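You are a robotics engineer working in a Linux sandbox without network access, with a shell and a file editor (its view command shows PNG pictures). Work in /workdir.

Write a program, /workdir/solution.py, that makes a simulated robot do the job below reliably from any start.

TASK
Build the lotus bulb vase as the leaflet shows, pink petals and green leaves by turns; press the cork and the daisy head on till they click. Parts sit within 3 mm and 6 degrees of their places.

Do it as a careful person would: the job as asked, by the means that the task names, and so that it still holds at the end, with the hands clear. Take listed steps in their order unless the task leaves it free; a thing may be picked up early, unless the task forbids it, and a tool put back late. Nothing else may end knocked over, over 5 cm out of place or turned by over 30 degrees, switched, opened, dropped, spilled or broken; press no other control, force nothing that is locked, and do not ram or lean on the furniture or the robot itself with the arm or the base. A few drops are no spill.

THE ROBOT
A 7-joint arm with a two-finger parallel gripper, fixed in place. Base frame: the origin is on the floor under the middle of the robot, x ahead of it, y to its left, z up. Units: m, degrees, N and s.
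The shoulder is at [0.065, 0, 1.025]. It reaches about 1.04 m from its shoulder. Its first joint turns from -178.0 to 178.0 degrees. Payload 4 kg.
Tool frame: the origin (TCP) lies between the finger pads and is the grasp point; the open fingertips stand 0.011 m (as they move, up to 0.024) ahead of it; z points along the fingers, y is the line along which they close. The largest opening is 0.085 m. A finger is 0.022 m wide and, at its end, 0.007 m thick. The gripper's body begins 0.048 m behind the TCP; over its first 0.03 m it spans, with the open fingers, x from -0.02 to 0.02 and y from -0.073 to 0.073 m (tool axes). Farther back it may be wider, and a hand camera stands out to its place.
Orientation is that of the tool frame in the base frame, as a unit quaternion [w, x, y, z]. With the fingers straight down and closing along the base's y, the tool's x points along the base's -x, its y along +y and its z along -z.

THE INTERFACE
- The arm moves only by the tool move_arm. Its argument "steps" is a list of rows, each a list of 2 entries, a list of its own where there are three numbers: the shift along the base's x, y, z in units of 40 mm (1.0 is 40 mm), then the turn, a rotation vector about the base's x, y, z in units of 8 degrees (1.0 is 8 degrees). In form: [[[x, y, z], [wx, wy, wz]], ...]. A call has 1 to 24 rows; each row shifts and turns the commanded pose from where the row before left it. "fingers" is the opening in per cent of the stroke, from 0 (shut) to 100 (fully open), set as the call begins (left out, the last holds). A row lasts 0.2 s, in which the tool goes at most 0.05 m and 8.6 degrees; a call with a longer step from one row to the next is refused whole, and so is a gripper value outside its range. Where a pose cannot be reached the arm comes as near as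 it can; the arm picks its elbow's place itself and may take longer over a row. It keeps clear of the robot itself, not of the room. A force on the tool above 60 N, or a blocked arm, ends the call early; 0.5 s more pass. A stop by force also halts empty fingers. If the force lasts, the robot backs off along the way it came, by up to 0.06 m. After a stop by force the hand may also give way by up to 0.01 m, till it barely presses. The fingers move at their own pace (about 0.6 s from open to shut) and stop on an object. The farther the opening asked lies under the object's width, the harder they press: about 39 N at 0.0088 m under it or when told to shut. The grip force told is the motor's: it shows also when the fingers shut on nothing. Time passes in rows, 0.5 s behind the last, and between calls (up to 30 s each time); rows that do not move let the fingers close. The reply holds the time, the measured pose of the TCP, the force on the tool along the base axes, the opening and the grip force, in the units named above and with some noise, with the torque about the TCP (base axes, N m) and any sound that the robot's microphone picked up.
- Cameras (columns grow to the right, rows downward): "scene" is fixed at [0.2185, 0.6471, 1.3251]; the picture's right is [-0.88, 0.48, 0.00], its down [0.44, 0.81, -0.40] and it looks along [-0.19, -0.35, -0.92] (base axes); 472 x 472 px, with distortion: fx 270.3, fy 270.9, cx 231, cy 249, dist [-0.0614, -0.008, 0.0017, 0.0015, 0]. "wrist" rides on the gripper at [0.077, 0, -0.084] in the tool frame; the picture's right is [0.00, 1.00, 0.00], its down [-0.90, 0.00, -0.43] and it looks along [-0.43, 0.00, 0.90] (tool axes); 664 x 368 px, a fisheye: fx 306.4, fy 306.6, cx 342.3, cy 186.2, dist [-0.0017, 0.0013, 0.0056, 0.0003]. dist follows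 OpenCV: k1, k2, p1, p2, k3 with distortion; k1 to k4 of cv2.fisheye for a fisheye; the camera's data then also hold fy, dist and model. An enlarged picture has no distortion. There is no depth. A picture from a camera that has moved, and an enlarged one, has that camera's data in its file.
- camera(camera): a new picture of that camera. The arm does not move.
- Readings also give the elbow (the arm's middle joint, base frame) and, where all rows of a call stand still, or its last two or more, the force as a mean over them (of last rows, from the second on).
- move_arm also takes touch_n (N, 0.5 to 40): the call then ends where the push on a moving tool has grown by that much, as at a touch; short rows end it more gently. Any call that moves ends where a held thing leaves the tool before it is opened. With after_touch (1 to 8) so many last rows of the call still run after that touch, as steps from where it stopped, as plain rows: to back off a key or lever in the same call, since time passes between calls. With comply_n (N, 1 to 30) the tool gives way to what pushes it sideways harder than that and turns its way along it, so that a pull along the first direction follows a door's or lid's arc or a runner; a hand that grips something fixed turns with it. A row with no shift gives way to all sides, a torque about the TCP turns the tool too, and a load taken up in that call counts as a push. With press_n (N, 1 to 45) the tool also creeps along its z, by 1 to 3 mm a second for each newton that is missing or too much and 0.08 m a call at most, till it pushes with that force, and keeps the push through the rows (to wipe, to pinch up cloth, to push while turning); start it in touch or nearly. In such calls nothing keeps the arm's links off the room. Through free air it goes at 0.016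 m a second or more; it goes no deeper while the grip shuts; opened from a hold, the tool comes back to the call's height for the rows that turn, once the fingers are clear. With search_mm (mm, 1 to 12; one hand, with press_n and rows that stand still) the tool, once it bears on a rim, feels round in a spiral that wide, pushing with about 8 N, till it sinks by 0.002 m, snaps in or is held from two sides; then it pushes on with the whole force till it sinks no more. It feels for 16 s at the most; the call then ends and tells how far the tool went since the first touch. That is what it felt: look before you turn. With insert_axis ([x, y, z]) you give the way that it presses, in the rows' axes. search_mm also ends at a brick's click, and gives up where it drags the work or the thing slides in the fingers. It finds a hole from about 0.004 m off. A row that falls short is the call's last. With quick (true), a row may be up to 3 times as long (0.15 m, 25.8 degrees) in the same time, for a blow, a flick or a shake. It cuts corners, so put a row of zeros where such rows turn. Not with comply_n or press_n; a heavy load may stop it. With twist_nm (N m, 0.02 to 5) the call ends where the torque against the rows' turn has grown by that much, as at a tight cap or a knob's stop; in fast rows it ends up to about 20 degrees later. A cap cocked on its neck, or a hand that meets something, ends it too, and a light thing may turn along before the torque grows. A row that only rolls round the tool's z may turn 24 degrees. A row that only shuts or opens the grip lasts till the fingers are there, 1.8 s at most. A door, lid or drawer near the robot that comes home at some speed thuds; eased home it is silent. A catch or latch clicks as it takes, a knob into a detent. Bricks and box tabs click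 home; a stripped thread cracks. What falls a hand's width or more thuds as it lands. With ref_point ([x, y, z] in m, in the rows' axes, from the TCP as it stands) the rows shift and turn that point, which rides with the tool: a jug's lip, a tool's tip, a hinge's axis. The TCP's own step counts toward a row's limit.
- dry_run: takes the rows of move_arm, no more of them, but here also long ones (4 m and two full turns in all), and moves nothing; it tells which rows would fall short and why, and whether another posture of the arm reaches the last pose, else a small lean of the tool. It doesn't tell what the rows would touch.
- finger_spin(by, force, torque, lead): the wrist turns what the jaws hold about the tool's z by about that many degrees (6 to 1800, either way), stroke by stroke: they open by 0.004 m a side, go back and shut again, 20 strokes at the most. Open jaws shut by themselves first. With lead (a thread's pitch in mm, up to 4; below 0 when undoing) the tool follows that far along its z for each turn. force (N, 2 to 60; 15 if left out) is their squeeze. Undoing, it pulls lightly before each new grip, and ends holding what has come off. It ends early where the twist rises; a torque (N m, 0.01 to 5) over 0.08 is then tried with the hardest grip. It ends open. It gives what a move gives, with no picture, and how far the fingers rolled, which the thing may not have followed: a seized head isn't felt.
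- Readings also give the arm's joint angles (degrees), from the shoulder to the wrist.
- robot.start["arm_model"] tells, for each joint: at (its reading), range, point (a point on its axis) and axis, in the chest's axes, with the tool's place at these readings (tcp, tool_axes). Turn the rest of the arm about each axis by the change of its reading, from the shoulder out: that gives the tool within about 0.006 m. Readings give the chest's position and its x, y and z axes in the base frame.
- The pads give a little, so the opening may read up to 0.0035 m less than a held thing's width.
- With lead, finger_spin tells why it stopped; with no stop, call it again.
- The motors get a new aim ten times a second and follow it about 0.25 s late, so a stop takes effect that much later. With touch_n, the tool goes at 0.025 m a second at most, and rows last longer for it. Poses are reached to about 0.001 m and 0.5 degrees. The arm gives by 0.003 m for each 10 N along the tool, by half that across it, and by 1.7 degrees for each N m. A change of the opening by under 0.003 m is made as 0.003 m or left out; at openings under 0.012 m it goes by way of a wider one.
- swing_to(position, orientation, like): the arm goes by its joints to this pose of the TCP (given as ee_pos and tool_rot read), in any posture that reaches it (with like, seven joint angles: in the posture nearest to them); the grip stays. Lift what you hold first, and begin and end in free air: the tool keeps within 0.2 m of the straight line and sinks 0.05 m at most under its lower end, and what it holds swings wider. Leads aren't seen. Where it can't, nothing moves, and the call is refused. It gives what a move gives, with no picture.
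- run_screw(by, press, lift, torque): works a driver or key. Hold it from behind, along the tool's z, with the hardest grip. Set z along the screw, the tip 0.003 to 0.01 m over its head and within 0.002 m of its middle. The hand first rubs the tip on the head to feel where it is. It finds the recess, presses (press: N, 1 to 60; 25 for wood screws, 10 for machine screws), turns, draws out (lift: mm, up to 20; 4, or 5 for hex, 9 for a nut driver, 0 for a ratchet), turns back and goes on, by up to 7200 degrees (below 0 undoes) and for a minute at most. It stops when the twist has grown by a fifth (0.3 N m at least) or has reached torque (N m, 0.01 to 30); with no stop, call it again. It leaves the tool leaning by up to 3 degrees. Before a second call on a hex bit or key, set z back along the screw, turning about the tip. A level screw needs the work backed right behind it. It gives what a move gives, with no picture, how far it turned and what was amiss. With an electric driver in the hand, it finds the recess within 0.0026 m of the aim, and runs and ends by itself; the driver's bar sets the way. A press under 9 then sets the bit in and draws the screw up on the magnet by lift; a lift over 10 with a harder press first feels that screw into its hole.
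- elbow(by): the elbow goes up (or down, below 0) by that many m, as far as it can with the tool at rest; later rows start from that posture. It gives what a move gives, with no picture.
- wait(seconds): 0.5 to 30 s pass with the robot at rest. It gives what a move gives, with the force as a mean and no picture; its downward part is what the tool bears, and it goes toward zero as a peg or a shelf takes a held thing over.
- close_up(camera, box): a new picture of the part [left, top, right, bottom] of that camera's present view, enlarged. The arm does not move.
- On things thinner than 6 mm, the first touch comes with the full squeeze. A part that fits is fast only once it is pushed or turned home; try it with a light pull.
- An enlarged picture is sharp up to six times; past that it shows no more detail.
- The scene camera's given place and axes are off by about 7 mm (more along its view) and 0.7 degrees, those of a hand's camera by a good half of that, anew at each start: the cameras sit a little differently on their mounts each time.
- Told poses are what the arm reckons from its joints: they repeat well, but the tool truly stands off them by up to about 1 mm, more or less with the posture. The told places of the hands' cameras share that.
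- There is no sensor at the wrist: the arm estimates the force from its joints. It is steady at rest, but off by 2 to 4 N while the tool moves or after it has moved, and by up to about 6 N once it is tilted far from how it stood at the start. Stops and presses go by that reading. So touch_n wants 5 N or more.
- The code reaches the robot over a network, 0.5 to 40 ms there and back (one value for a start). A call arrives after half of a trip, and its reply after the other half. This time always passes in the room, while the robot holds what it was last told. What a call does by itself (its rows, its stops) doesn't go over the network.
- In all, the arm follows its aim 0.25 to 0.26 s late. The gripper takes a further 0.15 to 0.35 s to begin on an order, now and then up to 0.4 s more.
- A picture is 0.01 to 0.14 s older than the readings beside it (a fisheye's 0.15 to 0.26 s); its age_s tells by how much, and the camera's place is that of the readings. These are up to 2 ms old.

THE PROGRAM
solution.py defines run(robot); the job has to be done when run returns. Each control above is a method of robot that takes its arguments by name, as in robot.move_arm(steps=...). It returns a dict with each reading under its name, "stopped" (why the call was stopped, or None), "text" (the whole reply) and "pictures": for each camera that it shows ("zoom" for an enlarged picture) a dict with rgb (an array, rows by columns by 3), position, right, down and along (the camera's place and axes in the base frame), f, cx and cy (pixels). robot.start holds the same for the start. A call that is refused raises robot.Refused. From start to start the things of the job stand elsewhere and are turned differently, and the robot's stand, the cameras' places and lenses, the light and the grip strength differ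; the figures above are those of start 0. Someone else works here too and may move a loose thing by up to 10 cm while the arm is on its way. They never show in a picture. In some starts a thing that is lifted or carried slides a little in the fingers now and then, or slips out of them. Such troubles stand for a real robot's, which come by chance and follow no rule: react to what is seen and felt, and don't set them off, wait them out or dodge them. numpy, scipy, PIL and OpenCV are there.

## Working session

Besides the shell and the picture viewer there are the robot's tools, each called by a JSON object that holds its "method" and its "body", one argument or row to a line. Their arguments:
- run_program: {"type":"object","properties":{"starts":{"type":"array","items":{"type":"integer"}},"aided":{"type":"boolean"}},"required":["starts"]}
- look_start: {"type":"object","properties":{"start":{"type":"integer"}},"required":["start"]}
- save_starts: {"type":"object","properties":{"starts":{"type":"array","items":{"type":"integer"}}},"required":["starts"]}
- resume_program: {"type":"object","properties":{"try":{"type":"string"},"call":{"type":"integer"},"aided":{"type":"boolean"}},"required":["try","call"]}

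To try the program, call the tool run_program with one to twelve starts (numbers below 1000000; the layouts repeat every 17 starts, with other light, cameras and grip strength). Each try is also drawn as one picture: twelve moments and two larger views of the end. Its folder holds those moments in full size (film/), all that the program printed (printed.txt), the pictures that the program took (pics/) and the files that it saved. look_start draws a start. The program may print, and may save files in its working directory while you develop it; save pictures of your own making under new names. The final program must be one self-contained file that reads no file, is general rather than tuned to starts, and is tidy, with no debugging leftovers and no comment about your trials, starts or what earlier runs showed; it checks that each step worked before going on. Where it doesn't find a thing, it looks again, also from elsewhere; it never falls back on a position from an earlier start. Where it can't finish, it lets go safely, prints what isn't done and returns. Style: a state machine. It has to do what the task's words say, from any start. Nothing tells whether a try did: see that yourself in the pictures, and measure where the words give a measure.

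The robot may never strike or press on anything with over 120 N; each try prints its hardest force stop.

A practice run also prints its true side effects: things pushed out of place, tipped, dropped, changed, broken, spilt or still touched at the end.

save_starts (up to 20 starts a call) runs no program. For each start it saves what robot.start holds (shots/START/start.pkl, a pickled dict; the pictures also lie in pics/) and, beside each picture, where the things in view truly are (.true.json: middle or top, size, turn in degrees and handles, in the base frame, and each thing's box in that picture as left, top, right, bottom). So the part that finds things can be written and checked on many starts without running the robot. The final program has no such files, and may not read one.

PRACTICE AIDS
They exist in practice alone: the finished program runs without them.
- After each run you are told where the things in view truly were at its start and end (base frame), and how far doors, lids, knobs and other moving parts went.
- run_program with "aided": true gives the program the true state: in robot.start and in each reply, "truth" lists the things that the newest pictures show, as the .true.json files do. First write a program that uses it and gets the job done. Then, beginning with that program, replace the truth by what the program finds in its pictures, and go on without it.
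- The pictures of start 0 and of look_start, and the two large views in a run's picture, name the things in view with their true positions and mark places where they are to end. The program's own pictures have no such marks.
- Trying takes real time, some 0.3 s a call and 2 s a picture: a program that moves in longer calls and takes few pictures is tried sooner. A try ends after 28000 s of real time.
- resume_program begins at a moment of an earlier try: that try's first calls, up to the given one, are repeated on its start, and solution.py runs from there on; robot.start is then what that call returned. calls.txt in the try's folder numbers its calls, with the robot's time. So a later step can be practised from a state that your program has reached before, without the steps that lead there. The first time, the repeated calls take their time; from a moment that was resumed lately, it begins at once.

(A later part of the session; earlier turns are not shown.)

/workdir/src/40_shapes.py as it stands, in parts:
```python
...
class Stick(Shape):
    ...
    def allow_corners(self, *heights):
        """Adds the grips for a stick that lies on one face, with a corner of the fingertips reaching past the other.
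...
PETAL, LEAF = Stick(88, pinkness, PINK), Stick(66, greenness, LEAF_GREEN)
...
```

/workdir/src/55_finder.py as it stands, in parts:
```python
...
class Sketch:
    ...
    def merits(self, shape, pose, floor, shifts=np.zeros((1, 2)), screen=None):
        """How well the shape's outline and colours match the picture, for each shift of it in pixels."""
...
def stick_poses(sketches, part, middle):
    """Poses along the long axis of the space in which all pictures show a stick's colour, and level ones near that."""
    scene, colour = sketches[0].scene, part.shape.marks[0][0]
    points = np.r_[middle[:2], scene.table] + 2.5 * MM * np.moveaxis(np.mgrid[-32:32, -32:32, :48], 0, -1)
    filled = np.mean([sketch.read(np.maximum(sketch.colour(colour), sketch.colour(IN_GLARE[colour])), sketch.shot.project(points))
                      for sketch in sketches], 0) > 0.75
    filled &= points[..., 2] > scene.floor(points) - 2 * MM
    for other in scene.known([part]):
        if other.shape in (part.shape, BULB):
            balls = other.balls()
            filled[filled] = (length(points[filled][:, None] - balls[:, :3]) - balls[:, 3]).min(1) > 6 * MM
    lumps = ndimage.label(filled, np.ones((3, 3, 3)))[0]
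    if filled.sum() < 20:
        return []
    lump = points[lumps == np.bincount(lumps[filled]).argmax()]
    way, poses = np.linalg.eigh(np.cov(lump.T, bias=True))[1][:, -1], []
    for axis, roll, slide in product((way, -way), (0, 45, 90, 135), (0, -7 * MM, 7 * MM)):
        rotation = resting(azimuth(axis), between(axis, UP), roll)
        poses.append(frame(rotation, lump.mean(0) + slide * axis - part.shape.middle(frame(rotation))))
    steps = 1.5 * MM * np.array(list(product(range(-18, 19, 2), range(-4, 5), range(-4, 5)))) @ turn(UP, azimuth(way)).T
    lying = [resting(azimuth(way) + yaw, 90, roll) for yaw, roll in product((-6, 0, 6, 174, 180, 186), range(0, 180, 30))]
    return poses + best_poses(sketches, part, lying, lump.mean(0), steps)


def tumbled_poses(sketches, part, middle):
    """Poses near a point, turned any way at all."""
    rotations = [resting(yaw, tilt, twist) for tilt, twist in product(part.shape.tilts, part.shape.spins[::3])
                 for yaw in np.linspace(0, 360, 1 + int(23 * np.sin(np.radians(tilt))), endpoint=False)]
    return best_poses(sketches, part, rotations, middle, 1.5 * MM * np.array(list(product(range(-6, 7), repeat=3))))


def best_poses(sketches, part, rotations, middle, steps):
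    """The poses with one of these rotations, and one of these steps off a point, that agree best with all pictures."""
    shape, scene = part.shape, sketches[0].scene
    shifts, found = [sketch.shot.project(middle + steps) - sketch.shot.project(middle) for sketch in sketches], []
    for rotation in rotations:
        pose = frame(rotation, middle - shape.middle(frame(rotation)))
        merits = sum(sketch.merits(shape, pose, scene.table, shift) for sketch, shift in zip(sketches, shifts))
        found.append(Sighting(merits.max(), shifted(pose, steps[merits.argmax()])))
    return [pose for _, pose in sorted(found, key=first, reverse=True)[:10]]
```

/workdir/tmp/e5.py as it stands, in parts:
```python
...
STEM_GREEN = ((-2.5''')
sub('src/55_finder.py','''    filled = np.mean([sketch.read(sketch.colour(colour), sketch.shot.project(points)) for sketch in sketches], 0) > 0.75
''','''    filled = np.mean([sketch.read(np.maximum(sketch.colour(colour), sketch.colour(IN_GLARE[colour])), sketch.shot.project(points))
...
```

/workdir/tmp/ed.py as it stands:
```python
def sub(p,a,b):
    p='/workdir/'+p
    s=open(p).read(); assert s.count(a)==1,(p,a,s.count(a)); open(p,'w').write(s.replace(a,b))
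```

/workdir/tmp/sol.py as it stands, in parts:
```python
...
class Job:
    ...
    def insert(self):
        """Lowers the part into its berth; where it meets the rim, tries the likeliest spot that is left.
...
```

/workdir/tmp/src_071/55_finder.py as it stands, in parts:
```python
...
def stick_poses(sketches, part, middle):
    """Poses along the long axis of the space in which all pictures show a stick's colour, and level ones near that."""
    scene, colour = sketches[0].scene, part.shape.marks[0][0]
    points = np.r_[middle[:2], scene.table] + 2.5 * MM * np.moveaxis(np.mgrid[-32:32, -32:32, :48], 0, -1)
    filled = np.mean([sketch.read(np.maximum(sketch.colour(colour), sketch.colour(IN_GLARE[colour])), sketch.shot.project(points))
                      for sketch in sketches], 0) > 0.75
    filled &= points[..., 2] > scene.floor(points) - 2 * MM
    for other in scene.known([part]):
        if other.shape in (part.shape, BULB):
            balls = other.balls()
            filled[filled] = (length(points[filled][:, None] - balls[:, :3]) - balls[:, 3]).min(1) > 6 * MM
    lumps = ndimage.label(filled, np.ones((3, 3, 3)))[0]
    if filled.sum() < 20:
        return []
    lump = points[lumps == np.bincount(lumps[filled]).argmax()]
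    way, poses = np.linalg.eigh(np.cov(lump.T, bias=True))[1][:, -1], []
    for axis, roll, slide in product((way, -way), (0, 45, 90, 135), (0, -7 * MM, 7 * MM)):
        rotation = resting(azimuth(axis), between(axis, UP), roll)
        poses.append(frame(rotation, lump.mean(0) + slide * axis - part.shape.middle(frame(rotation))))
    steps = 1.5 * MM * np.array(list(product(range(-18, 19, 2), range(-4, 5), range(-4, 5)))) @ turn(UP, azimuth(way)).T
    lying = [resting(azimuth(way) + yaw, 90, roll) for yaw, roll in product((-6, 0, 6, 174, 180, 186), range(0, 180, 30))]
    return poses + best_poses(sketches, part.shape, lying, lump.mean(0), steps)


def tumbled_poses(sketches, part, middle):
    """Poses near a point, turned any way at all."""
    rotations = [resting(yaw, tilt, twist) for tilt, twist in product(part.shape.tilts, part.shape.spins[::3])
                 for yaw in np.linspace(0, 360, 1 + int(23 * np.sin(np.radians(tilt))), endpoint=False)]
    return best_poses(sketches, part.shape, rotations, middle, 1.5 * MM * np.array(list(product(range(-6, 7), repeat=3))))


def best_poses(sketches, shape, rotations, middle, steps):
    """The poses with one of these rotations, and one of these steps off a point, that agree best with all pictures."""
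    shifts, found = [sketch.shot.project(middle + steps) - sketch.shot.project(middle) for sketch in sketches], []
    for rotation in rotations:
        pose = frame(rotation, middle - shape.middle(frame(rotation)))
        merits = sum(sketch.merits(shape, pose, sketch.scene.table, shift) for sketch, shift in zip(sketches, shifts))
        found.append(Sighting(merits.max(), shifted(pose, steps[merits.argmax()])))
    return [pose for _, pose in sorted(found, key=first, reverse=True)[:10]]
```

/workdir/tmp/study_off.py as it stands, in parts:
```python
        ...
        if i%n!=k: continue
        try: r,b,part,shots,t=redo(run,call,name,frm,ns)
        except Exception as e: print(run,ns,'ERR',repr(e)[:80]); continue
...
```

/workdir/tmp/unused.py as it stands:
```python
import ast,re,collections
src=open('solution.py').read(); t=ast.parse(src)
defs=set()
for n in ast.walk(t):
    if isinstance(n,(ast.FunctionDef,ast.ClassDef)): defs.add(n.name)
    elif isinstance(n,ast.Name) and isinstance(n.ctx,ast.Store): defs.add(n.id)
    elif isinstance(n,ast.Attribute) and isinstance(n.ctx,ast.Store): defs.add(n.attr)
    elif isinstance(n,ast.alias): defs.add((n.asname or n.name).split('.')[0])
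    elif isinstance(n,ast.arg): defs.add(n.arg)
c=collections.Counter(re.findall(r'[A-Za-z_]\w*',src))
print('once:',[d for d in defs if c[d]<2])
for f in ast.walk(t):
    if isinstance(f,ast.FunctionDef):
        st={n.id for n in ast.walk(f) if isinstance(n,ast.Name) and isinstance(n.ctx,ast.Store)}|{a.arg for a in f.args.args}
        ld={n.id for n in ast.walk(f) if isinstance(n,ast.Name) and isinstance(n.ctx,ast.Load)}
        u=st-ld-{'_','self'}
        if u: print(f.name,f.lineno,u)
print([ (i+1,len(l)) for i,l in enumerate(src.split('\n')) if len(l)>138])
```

```bash
cd /workdir && sed -n 200,347p src/40_shapes.py; cat dev/drop2.py; cat story.py
```

```text
        across = unit(np.cross(tangent, sight))
        beside = np.cross(sight, across)
        pieces = []
        for angle in np.radians(np.add.outer([0, 180], [-30, -15, 0, 15, 30]).ravel()):
            outward = np.cos(angle) * across + np.sin(angle) * beside
            pieces.append((middles + self.pearl * outward, np.cross(sight, outward), outward))
        return joined(pieces)


class Stick(Shape):
    """A petal or leaf: x across its width, y through its thickness, z from its foot to its tip."""
    turns = np.array([0, 180])
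    rests, patch = [(0, 90, 10), (2.7, 90, 10), (90, 90, 0)], (0, 16, 0.08)

    def __init__(self, size, tint, colour, sunk=0):
        self.tint = tint
        self.above = lru_cache(None)(lambda sunk: Stick(size, tint, colour, sunk))
        self.marks = [(colour, MM * np.array(list(product((-5, 0, 5), [0], np.linspace(16, size - 14, 6)))))]
        side = ([(9, sunk)] if sunk else [(7.4, 0), (9, 1.6)]) + [(9, size - 32), (7.8, size - 21), (5.5, size - 10.5), (0, size)]
        self.corners = np.array([(x, 0, z) for x, z in side + [(-x, z) for x, z in side[-2::-1]]]) * [0.99, 1, 1] * MM
        widths, heights = zip(*side)
        self.balls = np.array([(share * (np.interp(z, heights, widths) - 1), 0, z, 1)
                               for z in np.linspace(1, size - 2, size // 5) for share in (-1, 0, 1)]) * MM

    def outline(self, eye):
        front = np.array([0, np.sign(eye[1]) * MM, 0])
        pieces = []
        for a, b in zip(self.corners, np.roll(self.corners, -1, 0)):
            outward = unit(np.cross([0, 1, 0], b - a))
            face = -front if outward @ (eye - a) > 0 else front
            pieces.append(line(a + face, b + face, outward, 0.6 * MM if a[2] == b[2] else 1.5 * MM))
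        return joined(pieces)

    def allow_corners(self, *heights):
        """Adds the grips for a stick that lies on one face, with a corner of the fingertips reaching past the other.

        Where there is no room under the stick, the corners are pressed on the floor, which holds less well.
        """
        deep = [(slant, 5, 1.0) for slant in (-60, -50, -40, -30, -15, 15, 30, 45)]
        shallow = [(-40, -1, 7.0), (-25, -1, 3.0), (-12, -1, 3.5), (12, -1, 3.5), (25, -1, 3.0), (40, -1, 7.0)]
        for height, (slant, depth, cost), sign in product(heights, deep + shallow, (-1, 1)):
            rotation = turn(UP, 90) @ turn([0, 1, 0], sign * (90 + slant)) @ hand_turn(0)
            down = np.array([0, -sign * MM, 0])
            hand = hand_at(rotation, height * MM * UP + depth * down, fingertip(18 * MM), np.sign(sign * slant) * 11 * MM)
            self.add_grip(hand, 18, cost + abs(height - heights[0]) / 20, 7 * down @ rotation * (depth < 0))


class Slots(Shape):
    """Slots for sticks; each mouth is a pose with its x axis along the slot."""
    tint = staticmethod(darkness)

    def __init__(self, mouths):
        self.mouths, pieces = mouths, []
        for mouth, sign in product(mouths, (-1, 1)):
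            beside, out = MM * mouth[:3, :2].T
            side, end = origin(mouth) + sign * 1.32 * out, origin(mouth) + sign * 9.33 * beside
            pieces.append(line(side - 8.5 * beside, side + 8.5 * beside, sign * unit(out), 1.5 * MM))
            pieces.append(line(end - 0.6 * out, end + 0.6 * out, sign * unit(beside), 0.39 * MM))
        self.edges = joined(pieces)

    def outline(self, eye):
        return self.edges


class Disc(Slots):
    """The slotted disc; its origin is the middle of its top face, with a slot on its x axis."""
    RADIUS, THICKNESS, HUB, SLOT_RADIUS, SLOT_DEPTH, SLANT = 75 * MM, 20 * MM, 8 * MM, 50 * MM, 14 * MM, 23.0
    turns = np.arange(0, 360, 45)

    def __init__(self):
        super().__init__([yawed(way - 90, self.SLOT_RADIUS * heading(way)) for way in range(0, 360, 45)])
        self.solids = [prism(circle(self.RADIUS, 0, 1)[0]), prism(circle(18 * MM, self.HUB, 1)[0])]
        self.seats = [along(mouth @ frame(turn([1, 0, 0], -self.SLANT)), -self.SLOT_DEPTH) for mouth in self.mouths]


class Board(Shape):
    """A board with its holders, each given as x and y of its middle, its sizes along them, and its top."""
    SIZE, THICKNESS, HOLDER, SLOT_DEPTH = (240, 260), 8, 19, 10

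    def __init__(self, holders, slots=()):
        slabs = [np.array([(x + i * a / 2, y + j * b / 2, top) for i, j in ((-1, -1), (1, -1), (1, 1), (-1, 1))]) * MM
                 for x, y, a, b, top in [(0, 0, *self.SIZE, self.THICKNESS)] + holders]
        self.solids = [prism(slab) for slab in slabs]
        self.edges = joined([piece for slab in slabs for piece in polygon(slab, 4 * MM)])
        self.mouths = [yawed(90, MM * np.array(slot)) for slot in slots]

    def outline(self, eye):
        return self.edges


class Leaflet(Shape):
    """The leaflet's A-frame; its origin is the middle of the printed face's lower edge, and y points behind."""
    WIDTH, DEPTH, HEIGHT, MARGIN = 0.42, 0.193, 0.265, 0.008

    def __init__(self):
        foot, ridge = np.array([self.WIDTH / 2, 0, 0]), np.array([0, self.DEPTH / 2, self.HEIGHT])
        front, back = unit(np.cross(foot, ridge)), unit(np.cross(foot, ridge)) * [1, -1, 1]
        planes = np.array([[*front, 0], [*back, -back @ ridge], [1, 0, 0, -foot[0]], [-1, 0, 0, -foot[0]], [*UP, -ridge[2]]])
        self.solids = [planes - [0, 0, 0, self.MARGIN]]
        self.edges = joined([line(-foot, foot, -ridge, 5 * MM), line(foot, foot + ridge, foot, 3 * MM),
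                             line(-foot, ridge - foot, -foot, 3 * MM)])

    def outline(self, eye):
        return self.edges


PITCHES = np.arange(-170, 181, 10)
GLOBE = [(30 * np.cos(a), 41.5 + 30 * np.sin(a)) for a in np.radians(np.arange(-55, 41, 0.5))]

BULB = Lathe([(11, 0), (12, 1.5), (12, 10), (17, 10), (17, 12), (15, 12), (15, 15.5)] + GLOBE +
             [(19, 69), (16.2, 76), (14.4, 83), (13.4, 88), (12.9, 91), (12.9, 108.4), (12.2, 110)],
             [(11, 0), (17, 10), (12.2, 110), (9.8, 110)], [(0, 0, 0), (0, 0, 10), (105, 0, 0)],
             [(SALMON, core(20, 32, 51)), (BLACK, core(5, 102))], (0, 31, 0.15))
BULB.allow(100, 26, [8], [-20, -10, 0, 10, 20])
BULB.allow(41.5, 60, [8, 13], PITCHES, cost=0.5)

CORK = Lathe([(8, 0), (9.4, 2.5), (9.4, 10), (13.5, 10), (13.5, 20.8), (12.5, 22)],
             [(8, 0), (13.5, 10), (12.5, 22), (3.5, 22)], [(0, 0, 0), (67, 0, 0), (90, 0, 0), (180, 0, 0)],
             [(TAN, np.r_[core(6, 4), core(10, 13, 19)])], (0, 12, 0.4))
CORK.allow(16, 27, [3, 4.5], PITCHES)
CORK.allow(15, 27, [3], [-150, -140, -130, -50, -40, 40, 50, 130, 140, 150], asides=(-6, 6))

STEM = Lathe([(2, 0), (2, 33), (4, 33), (6.5, 36.8), (6.5, 47), (4, 50), (2, 50), (2, 67), (3, 67), (4.5, 70), (2, 70), (2, 78)],
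             [(2, 0), (6.5, 47), (4.5, 70), (2, 78)], [(0, 0, 12), (83, 0, 0), (95, 0, 0)],
             [(STEM_GREEN, np.r_[core(4, 39, 45), core(0.5, 22, 62)])], (0, 8, 0.35))
STEM.tint = greenness
STEM.allow(42, 13, [3, 7], PITCHES, asides=(-6, 0, 6))

DAISY = Daisy()
DAISY.allow(15, 17, [3.2], [0])
DAISY.allow(15, 17, [2], [-10, 10], cost=0.2)
DAISY.allow(3, 14, [2, 4], PITCHES[np.abs(PITCHES) > 90], asides=(-7.5, 0, 7.5))

LARGE_RING, SMALL_RING = Ring(23.5, 3.8, 15), Ring(18.5, 3.0, 14)
LARGE_RING.allow(0, 54.6, [3.0], [0])
SMALL_RING.allow(0, 43, [2.2, 4], [0])

PETAL, LEAF = Stick(88, pinkness, PINK), Stick(66, greenness, LEAF_GREEN)
PETAL.allow(40, 18, [6], np.arange(-30, 31, 5), side=90)
LEAF.allow(30, 18, [6], np.arange(-30, 31, 5), side=90)
LEAF.allow(30, 18, [4], np.arange(-20, 21, 5), asides=(-6, 6), side=90)
PETAL.allow_corners(44, 55, 28, 12)
LEAF.allow_corners(33, 22, 10)

DISC = Disc()
BRIDGE = np.array([-28.75, -45, 16]) * MM  # the middle of a stick that lies across the inner rails of the trimmings board
PETAL_BOARD = Board([(0, 0, 200, 130, 18)], product((-75, -25, 25, 75), (-40, 40), [18]))
TRIMMINGS_BOARD = Board([(0, 70, 220, 70, 20)] + [(x, -45, 6, 60, 15) for x in (-76.7, -53.3, -4.2, 14.2)])

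# ---- injected drops: each lift has a chance, a few per try
import random
_rng = random.Random(); _when = [None]; _count = [0]; _seeded = []
_grasp0 = Job.grasp
def _grasp(self):
    if not _seeded: _seeded.append(1); _rng.seed(int(abs(origin(self.scene.disc.pose)).sum() * 1e7))
    _when[0] = None
    r = _grasp0(self)
    if _count[0] < MOST and self.setbacks[self.part] < 2 and _rng.random() < CHANCE.get(self.part.name, CHANCE['']): _when[0] = _rng.randint(1, 24)
    return r
Job.grasp = _grasp
_send0 = Arm.send
def _send(self, rows, **o):
    j = _J[0]
    if _when[0] is not None and j.held is not None and not o and j.holding():
        n = _when[0]
        if n >= len(rows): _when[0] -= len(rows)
        else:
            _when[0] = None; _count[0] += 1
            if n: _send0(self, rows[:n])
            L('   DROP at', np.round(j.part.shape.middle(self.pose @ j.held) * 1000))
            _send0(self, (rows[n:] + [STILL] * 4)[:4], fingers=min(100., 100 * (self.opening + .012) / STROKE))
            _send0(self, [STILL] * 3, fingers=100 * (j.plan.grip.width - j.SQUEEZE) / STROKE)
            self.stopped = None if self.opening > j.plan.grip.width - .004 else 'injected'; return
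    if 'touch_n' in o: _when[0] = None
    _send0(self, rows, **o)
Arm.send = _send
_rec0 = Job.recover
def _rec(self, state, trouble):
    import io, contextlib
    if not isinstance(trouble, Setback): return _rec0(self, state, trouble)
    with contextlib.redirect_stdout(io.StringIO()): return _rec0(self, state, trouble)
Job.recover = _rec
MOST = 2; CHANCE = {"": 0.14, "stem": 0.5, "daisy": 0.6}
# story.py RUN...: one line per part: what happened to it
import sys,re
for run in sys.argv[1:]:
    print('==',run,end='')
    for l in open(f'/workdir/runs/{run}/log.txt'):
        l=re.sub(r'\[ +','[',re.sub(' +',' ',l.strip())); w=l.split()
        if not w: continue
        if w[0]=='CHOOSE': new=True
        elif w[0] in('APPROACH','LOCATE') and new: new=False; print('\n'+l.split(' ',1)[1].split(' cpu')[0],end=':')
        if w[0]=='DROP': print(' DROP',l[8:].replace('.',''),end='')
        elif w[0]=='study': m=re.search(r'(True|False) (\S+) (\[.*?\]) axis az (\S+) tilt (\S+)',l); print(' st%s %s %s t%.0f'%('' if m[1]=='True' else '-NO',m[2],re.sub(r'\.\d*','',m[3]),float(m[5])),end='')
        elif w[0]=='plan': m=re.search(r"lean (\S+).*final \('(\w+).*pitch (\d+)",l); last=' p%s/%s>%s'%(m[3],m[1].split('->')[0],m[2]); 
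        elif w[0] in('GRASP',): print(last,end='')
        elif w[0]=='confirm' and 'False' in l: print(' conf-NO',end='')
        elif w[0]=='RECOVER' and 'injected' not in l: m=re.search(r'#(\d+) cpu \d+ (.*)',l); t=m[2]; print(' !%s %s'%(m[1],'SLIP' if 'left the tool' in t or 'slipped' in t else re.sub(r'^(the|there is) (petal |leaf |bulb |cork )?','',t)[:26]),end=';')
        elif w[0] in('PRESS','GIVE_UP','FIND_BASE','DRAG'): print(' '+w[0],end='')
    print()
```

```bash
cd /workdir && cat > tmp/e1.py <<'EOF'
import sys; sys.path.insert(0,'tmp')
from ed import sub
f='src/55_finder.py'
sub(f,"best_poses(sketches, part, lying,","best_poses(sketches, part.shape, lying,")
sub(f,"best_poses(sketches, part, rotations, middle, 1.5","best_poses(sketches, part.shape, rotations, middle, 1.5")
sub(f,"def best_poses(sketches, part, rotations","def best_poses(sketches, shape, rotations")
sub(f,"    shape, scene = part.shape, sketches[0].scene\n    shifts,","    shifts,")
sub(f,"sketch.merits(shape, pose, scene.table, shift) for sketch, shift","sketch.merits(shape, pose, sketch.scene.table, shift) for sketch, shift")
f='src/40_shapes.py'
sub(f,'''    def allow_corners(self, *heights):
        """Adds the grips for a stick that lies on one face, with a corner of the fingertips reaching past the other.

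        Where there is no room under the stick, the corners are pressed on the floor, which holds less well.
        """
        deep = [(slant, 5, 1.0) for slant in (-60, -50, -40, -30, -15, 15, 30, 45)]
        shallow = [(-40, -1, 7.0), (-25, -1, 3.0), (-12, -1, 3.5), (12, -1, 3.5), (25, -1, 3.0), (40, -1, 7.0)]
''','''    def allow_corners(self, heights, floor_costs):
        """Adds the grips for a stick that lies on one face, with a corner of the fingertips reaching past the other.

        Where there is no room under the stick, the corners are pressed on the floor, which holds less well:
        `floor_costs` tells how much so for each slant of the hand.
        """
        deep = [(slant, 5, 1.0) for slant in (-60, -50, -40, -30, -15, 15, 30, 45)]
        shallow = [(sign * slant, -1, cost) for slant, cost in floor_costs.items() for sign in (-1, 1)]
''')
sub(f,'''PETAL.allow_corners(44, 55, 28, 12)
LEAF.allow_corners(33, 22, 10)''','''PETAL.allow_corners((44, 55, 28, 12), {12: 3.5, 25: 3.0, 40: 7.0})
LEAF.allow_corners((33, 22, 10), {12: 3.0, 25: 5.0, 40: 7.0})''')
EOF
python3 tmp/e1.py && ./build.sh && python3 tmp/unused.py; sed -i 's/r,b,part,shots,t=redo(run,call,name,frm,ns)/r,b,part,shots,t=redo(run,call,name,frm,ns); r=r.convincing/' tmp/study_off.py; nproc; (for k in 0 1 2 3; do timeout 400 python3 tmp/study_off.py $k 4 runs/072_start15[5689] runs/072_start16[0124] > tmp/so$k.txt 2>&1 & done; wait; cat tmp/so?.txt | cut -c1-150 | sort | awk 'NR<=40')
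```

```text
once: []
marks_from 628 {'eye'}
above 631 {'sunk'}
outline 805 {'eye'}
outline 831 {'eye'}
outline 847 {'eye'}
[]
2
072_start156 100 leaf was True 1.13 0.68 now True 1.13 0.68 moved 0.0 [446. 315. 771.] tilt 110/89 13s
072_start156 103 leaf was True 1.11 0.65 now True 1.11 0.65 moved 0.0 [446. 315. 771.] tilt 110/90 15s
072_start156 123 leaf was True 0.97 0.75 now True 0.98 0.75 moved 0.0 [490. 382. 761.] tilt 90/89 11s
072_start156 126 leaf was True 0.99 0.67 now True 0.99 0.66 moved 0.1 [490. 383. 760.] tilt 90/89 9s
072_start156 129 leaf was True 0.67 0.4 now True 0.63 0.45 moved 5.2 [479. 378. 766.] tilt 92/137 10s
072_start156 132 leaf was True 0.96 0.82 now True 0.96 0.83 moved 0.1 [493. 384. 761.] tilt 91/90 2s
072_start156 135 leaf was True 1.02 0.68 now True 1.02 0.67 moved 0.0 [493. 384. 761.] tilt 90/88 11s
072_start156 138 leaf was True 0.96 0.71 now True 0.96 0.72 moved 0.0 [493. 384. 760.] tilt 90/89 12s
072_start156 141 leaf was True 1.05 0.82 now True 1.05 0.83 moved 0.1 [547. 439. 761.] tilt 90/88 1s
072_start156 145 leaf was True 1.03 0.88 now True 1.03 0.88 moved 0.0 [548. 439. 761.] tilt 90/89 1s
072_start156 149 leaf was True 0.94 0.85 now True 0.94 0.86 moved 0.0 [547. 439. 761.] tilt 90/89 2s
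072_start156 153 leaf was True 0.94 0.94 now True 0.94 0.94 moved 0.1 [547. 438. 761.] tilt 90/89 2s
072_start156 157 leaf was True 1.01 0.71 now True 1.01 0.71 moved 0.1 [613. 176. 768.] tilt 90/87 12s
072_start156 160 leaf was True 1.07 0.69 now True 1.07 0.68 moved 0.0 [613. 176. 768.] tilt 90/85 11s
072_start156 163 leaf was True 1.1 0.63 now True 1.10 0.63 moved 0.0 [585. 186. 768.] tilt 90/84 15s
072_start156 72 leaf was True 0.83 0.73 now True 0.83 0.73 moved 0.0 [490. 383. 761.] tilt 91/91 11s
072_start156 75 leaf was True 1.03 0.74 now True 1.03 0.74 moved 0.1 [490. 383. 761.] tilt 90/88 11s
072_start156 78 leaf was True 0.93 0.77 now True 0.93 0.77 moved 0.0 [489. 383. 761.] tilt 89/90 8s
072_start156 81 leaf was True 1.0 0.8 now True 1.00 0.79 moved 0.0 [489. 383. 761.] tilt 90/89 12s
072_start156 84 leaf was True 1.0 0.75 now True 1.00 0.74 moved 0.0 [489. 383. 761.] tilt 90/89 11s
072_start156 87 leaf was True 0.99 0.72 now True 0.99 0.72 moved 0.0 [489. 383. 761.] tilt 90/90 13s
072_start158 105 leaf was True 1.02 0.57 now True 1.02 0.57 moved 0.0 [290. 411. 779.] tilt 89/93 13s
072_start158 108 leaf was True 1.06 0.68 now True 1.06 0.69 moved 0.0 [290. 411. 779.] tilt 91/90 10s
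072_start158 112 leaf was True 1.05 0.61 now True 1.05 0.62 moved 0.0 [332. 448. 788.] tilt 90/178 11s
072_start158 115 leaf was True 1.07 0.62 now True 1.07 0.63 moved 0.0 [332. 448. 786.] tilt 90/178 11s
072_start158 118 leaf was True 1.07 0.82 now True 1.07 0.80 moved 0.0 [332. 437. 776.] tilt 90/64 11s
072_start158 121 leaf was True 1.09 0.99 now True 1.09 1.00 moved 0.1 [332. 438. 778.] tilt 90/90 9s
072_start158 125 leaf was True 1.03 0.8 now True 1.03 0.80 moved 0.1 [338. 445. 779.] tilt 90/87 2s
072_start158 129 leaf was True 1.03 0.86 now True 1.03 0.86 moved 0.1 [339. 446. 778.] tilt 90/87 1s
072_start158 133 leaf was True 1.05 0.74 now True 1.05 0.73 moved 0.1 [334. 444. 777.] tilt 90/69 12s
072_start158 136 leaf was True 1.0 0.56 now True 1.00 0.54 moved 0.1 [392. 410. 775.] tilt 68/73 12s
072_start159 69 petal was True 1.04 0.84 now True 1.04 0.84 moved 0.0 [271. 513. 778.] tilt 90/86 9s
072_start159 72 petal was True 1.0 0.64 now True 1.01 0.61 moved 2.9 [271. 512. 778.] tilt 90/81 15s
072_start159 75 petal was True 0.93 0.63 now True 0.93 0.63 moved 0.0 [298. 539. 776.] tilt 101/75 12s
072_start160 94 leaf was True 0.76 0.4 now True 0.76 0.41 moved 0.1 [579. 264. 778.] tilt 126/88 9s
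072_start160 97 leaf was True 1.11 0.65 now True 1.11 0.64 moved 0.1 [581. 266. 775.] tilt 116/87 10s
072_start162 121 leaf was True 1.1 0.67 now True 1.10 0.68 moved 0.1 [201. 513. 805.] tilt 14/91 13s
072_start162 66 petal was True 1.06 0.58 now True 1.06 0.58 moved 0.1 [423. 430. 762.] tilt 90/87 13s
072_start162 69 petal was True 1.1 0.57 now True 1.10 0.57 moved 0.1 [423. 430. 762.] tilt 90/87 11s
072_start162 73 petal was True 1.13 0.66 now True 1.13 0.66 moved 0.1 [427. 273. 763.] tilt 91/92 12s
```

```bash
cd /workdir && rm -rf tmp/src_073 && cp -r src tmp/src_073 && cp solution.py tmp/solution_073.py && tail -3 solution.py; ls runs/071_start145
```

```text
            state = job.recover(state, trouble)
    missing = [part.name for part in job.waiting()]
    print("Not done: " + ", ".join(missing) + "." if missing else "The vase is built.")
calls.txt
film
film.png
pics
printed.txt
solution.py
```

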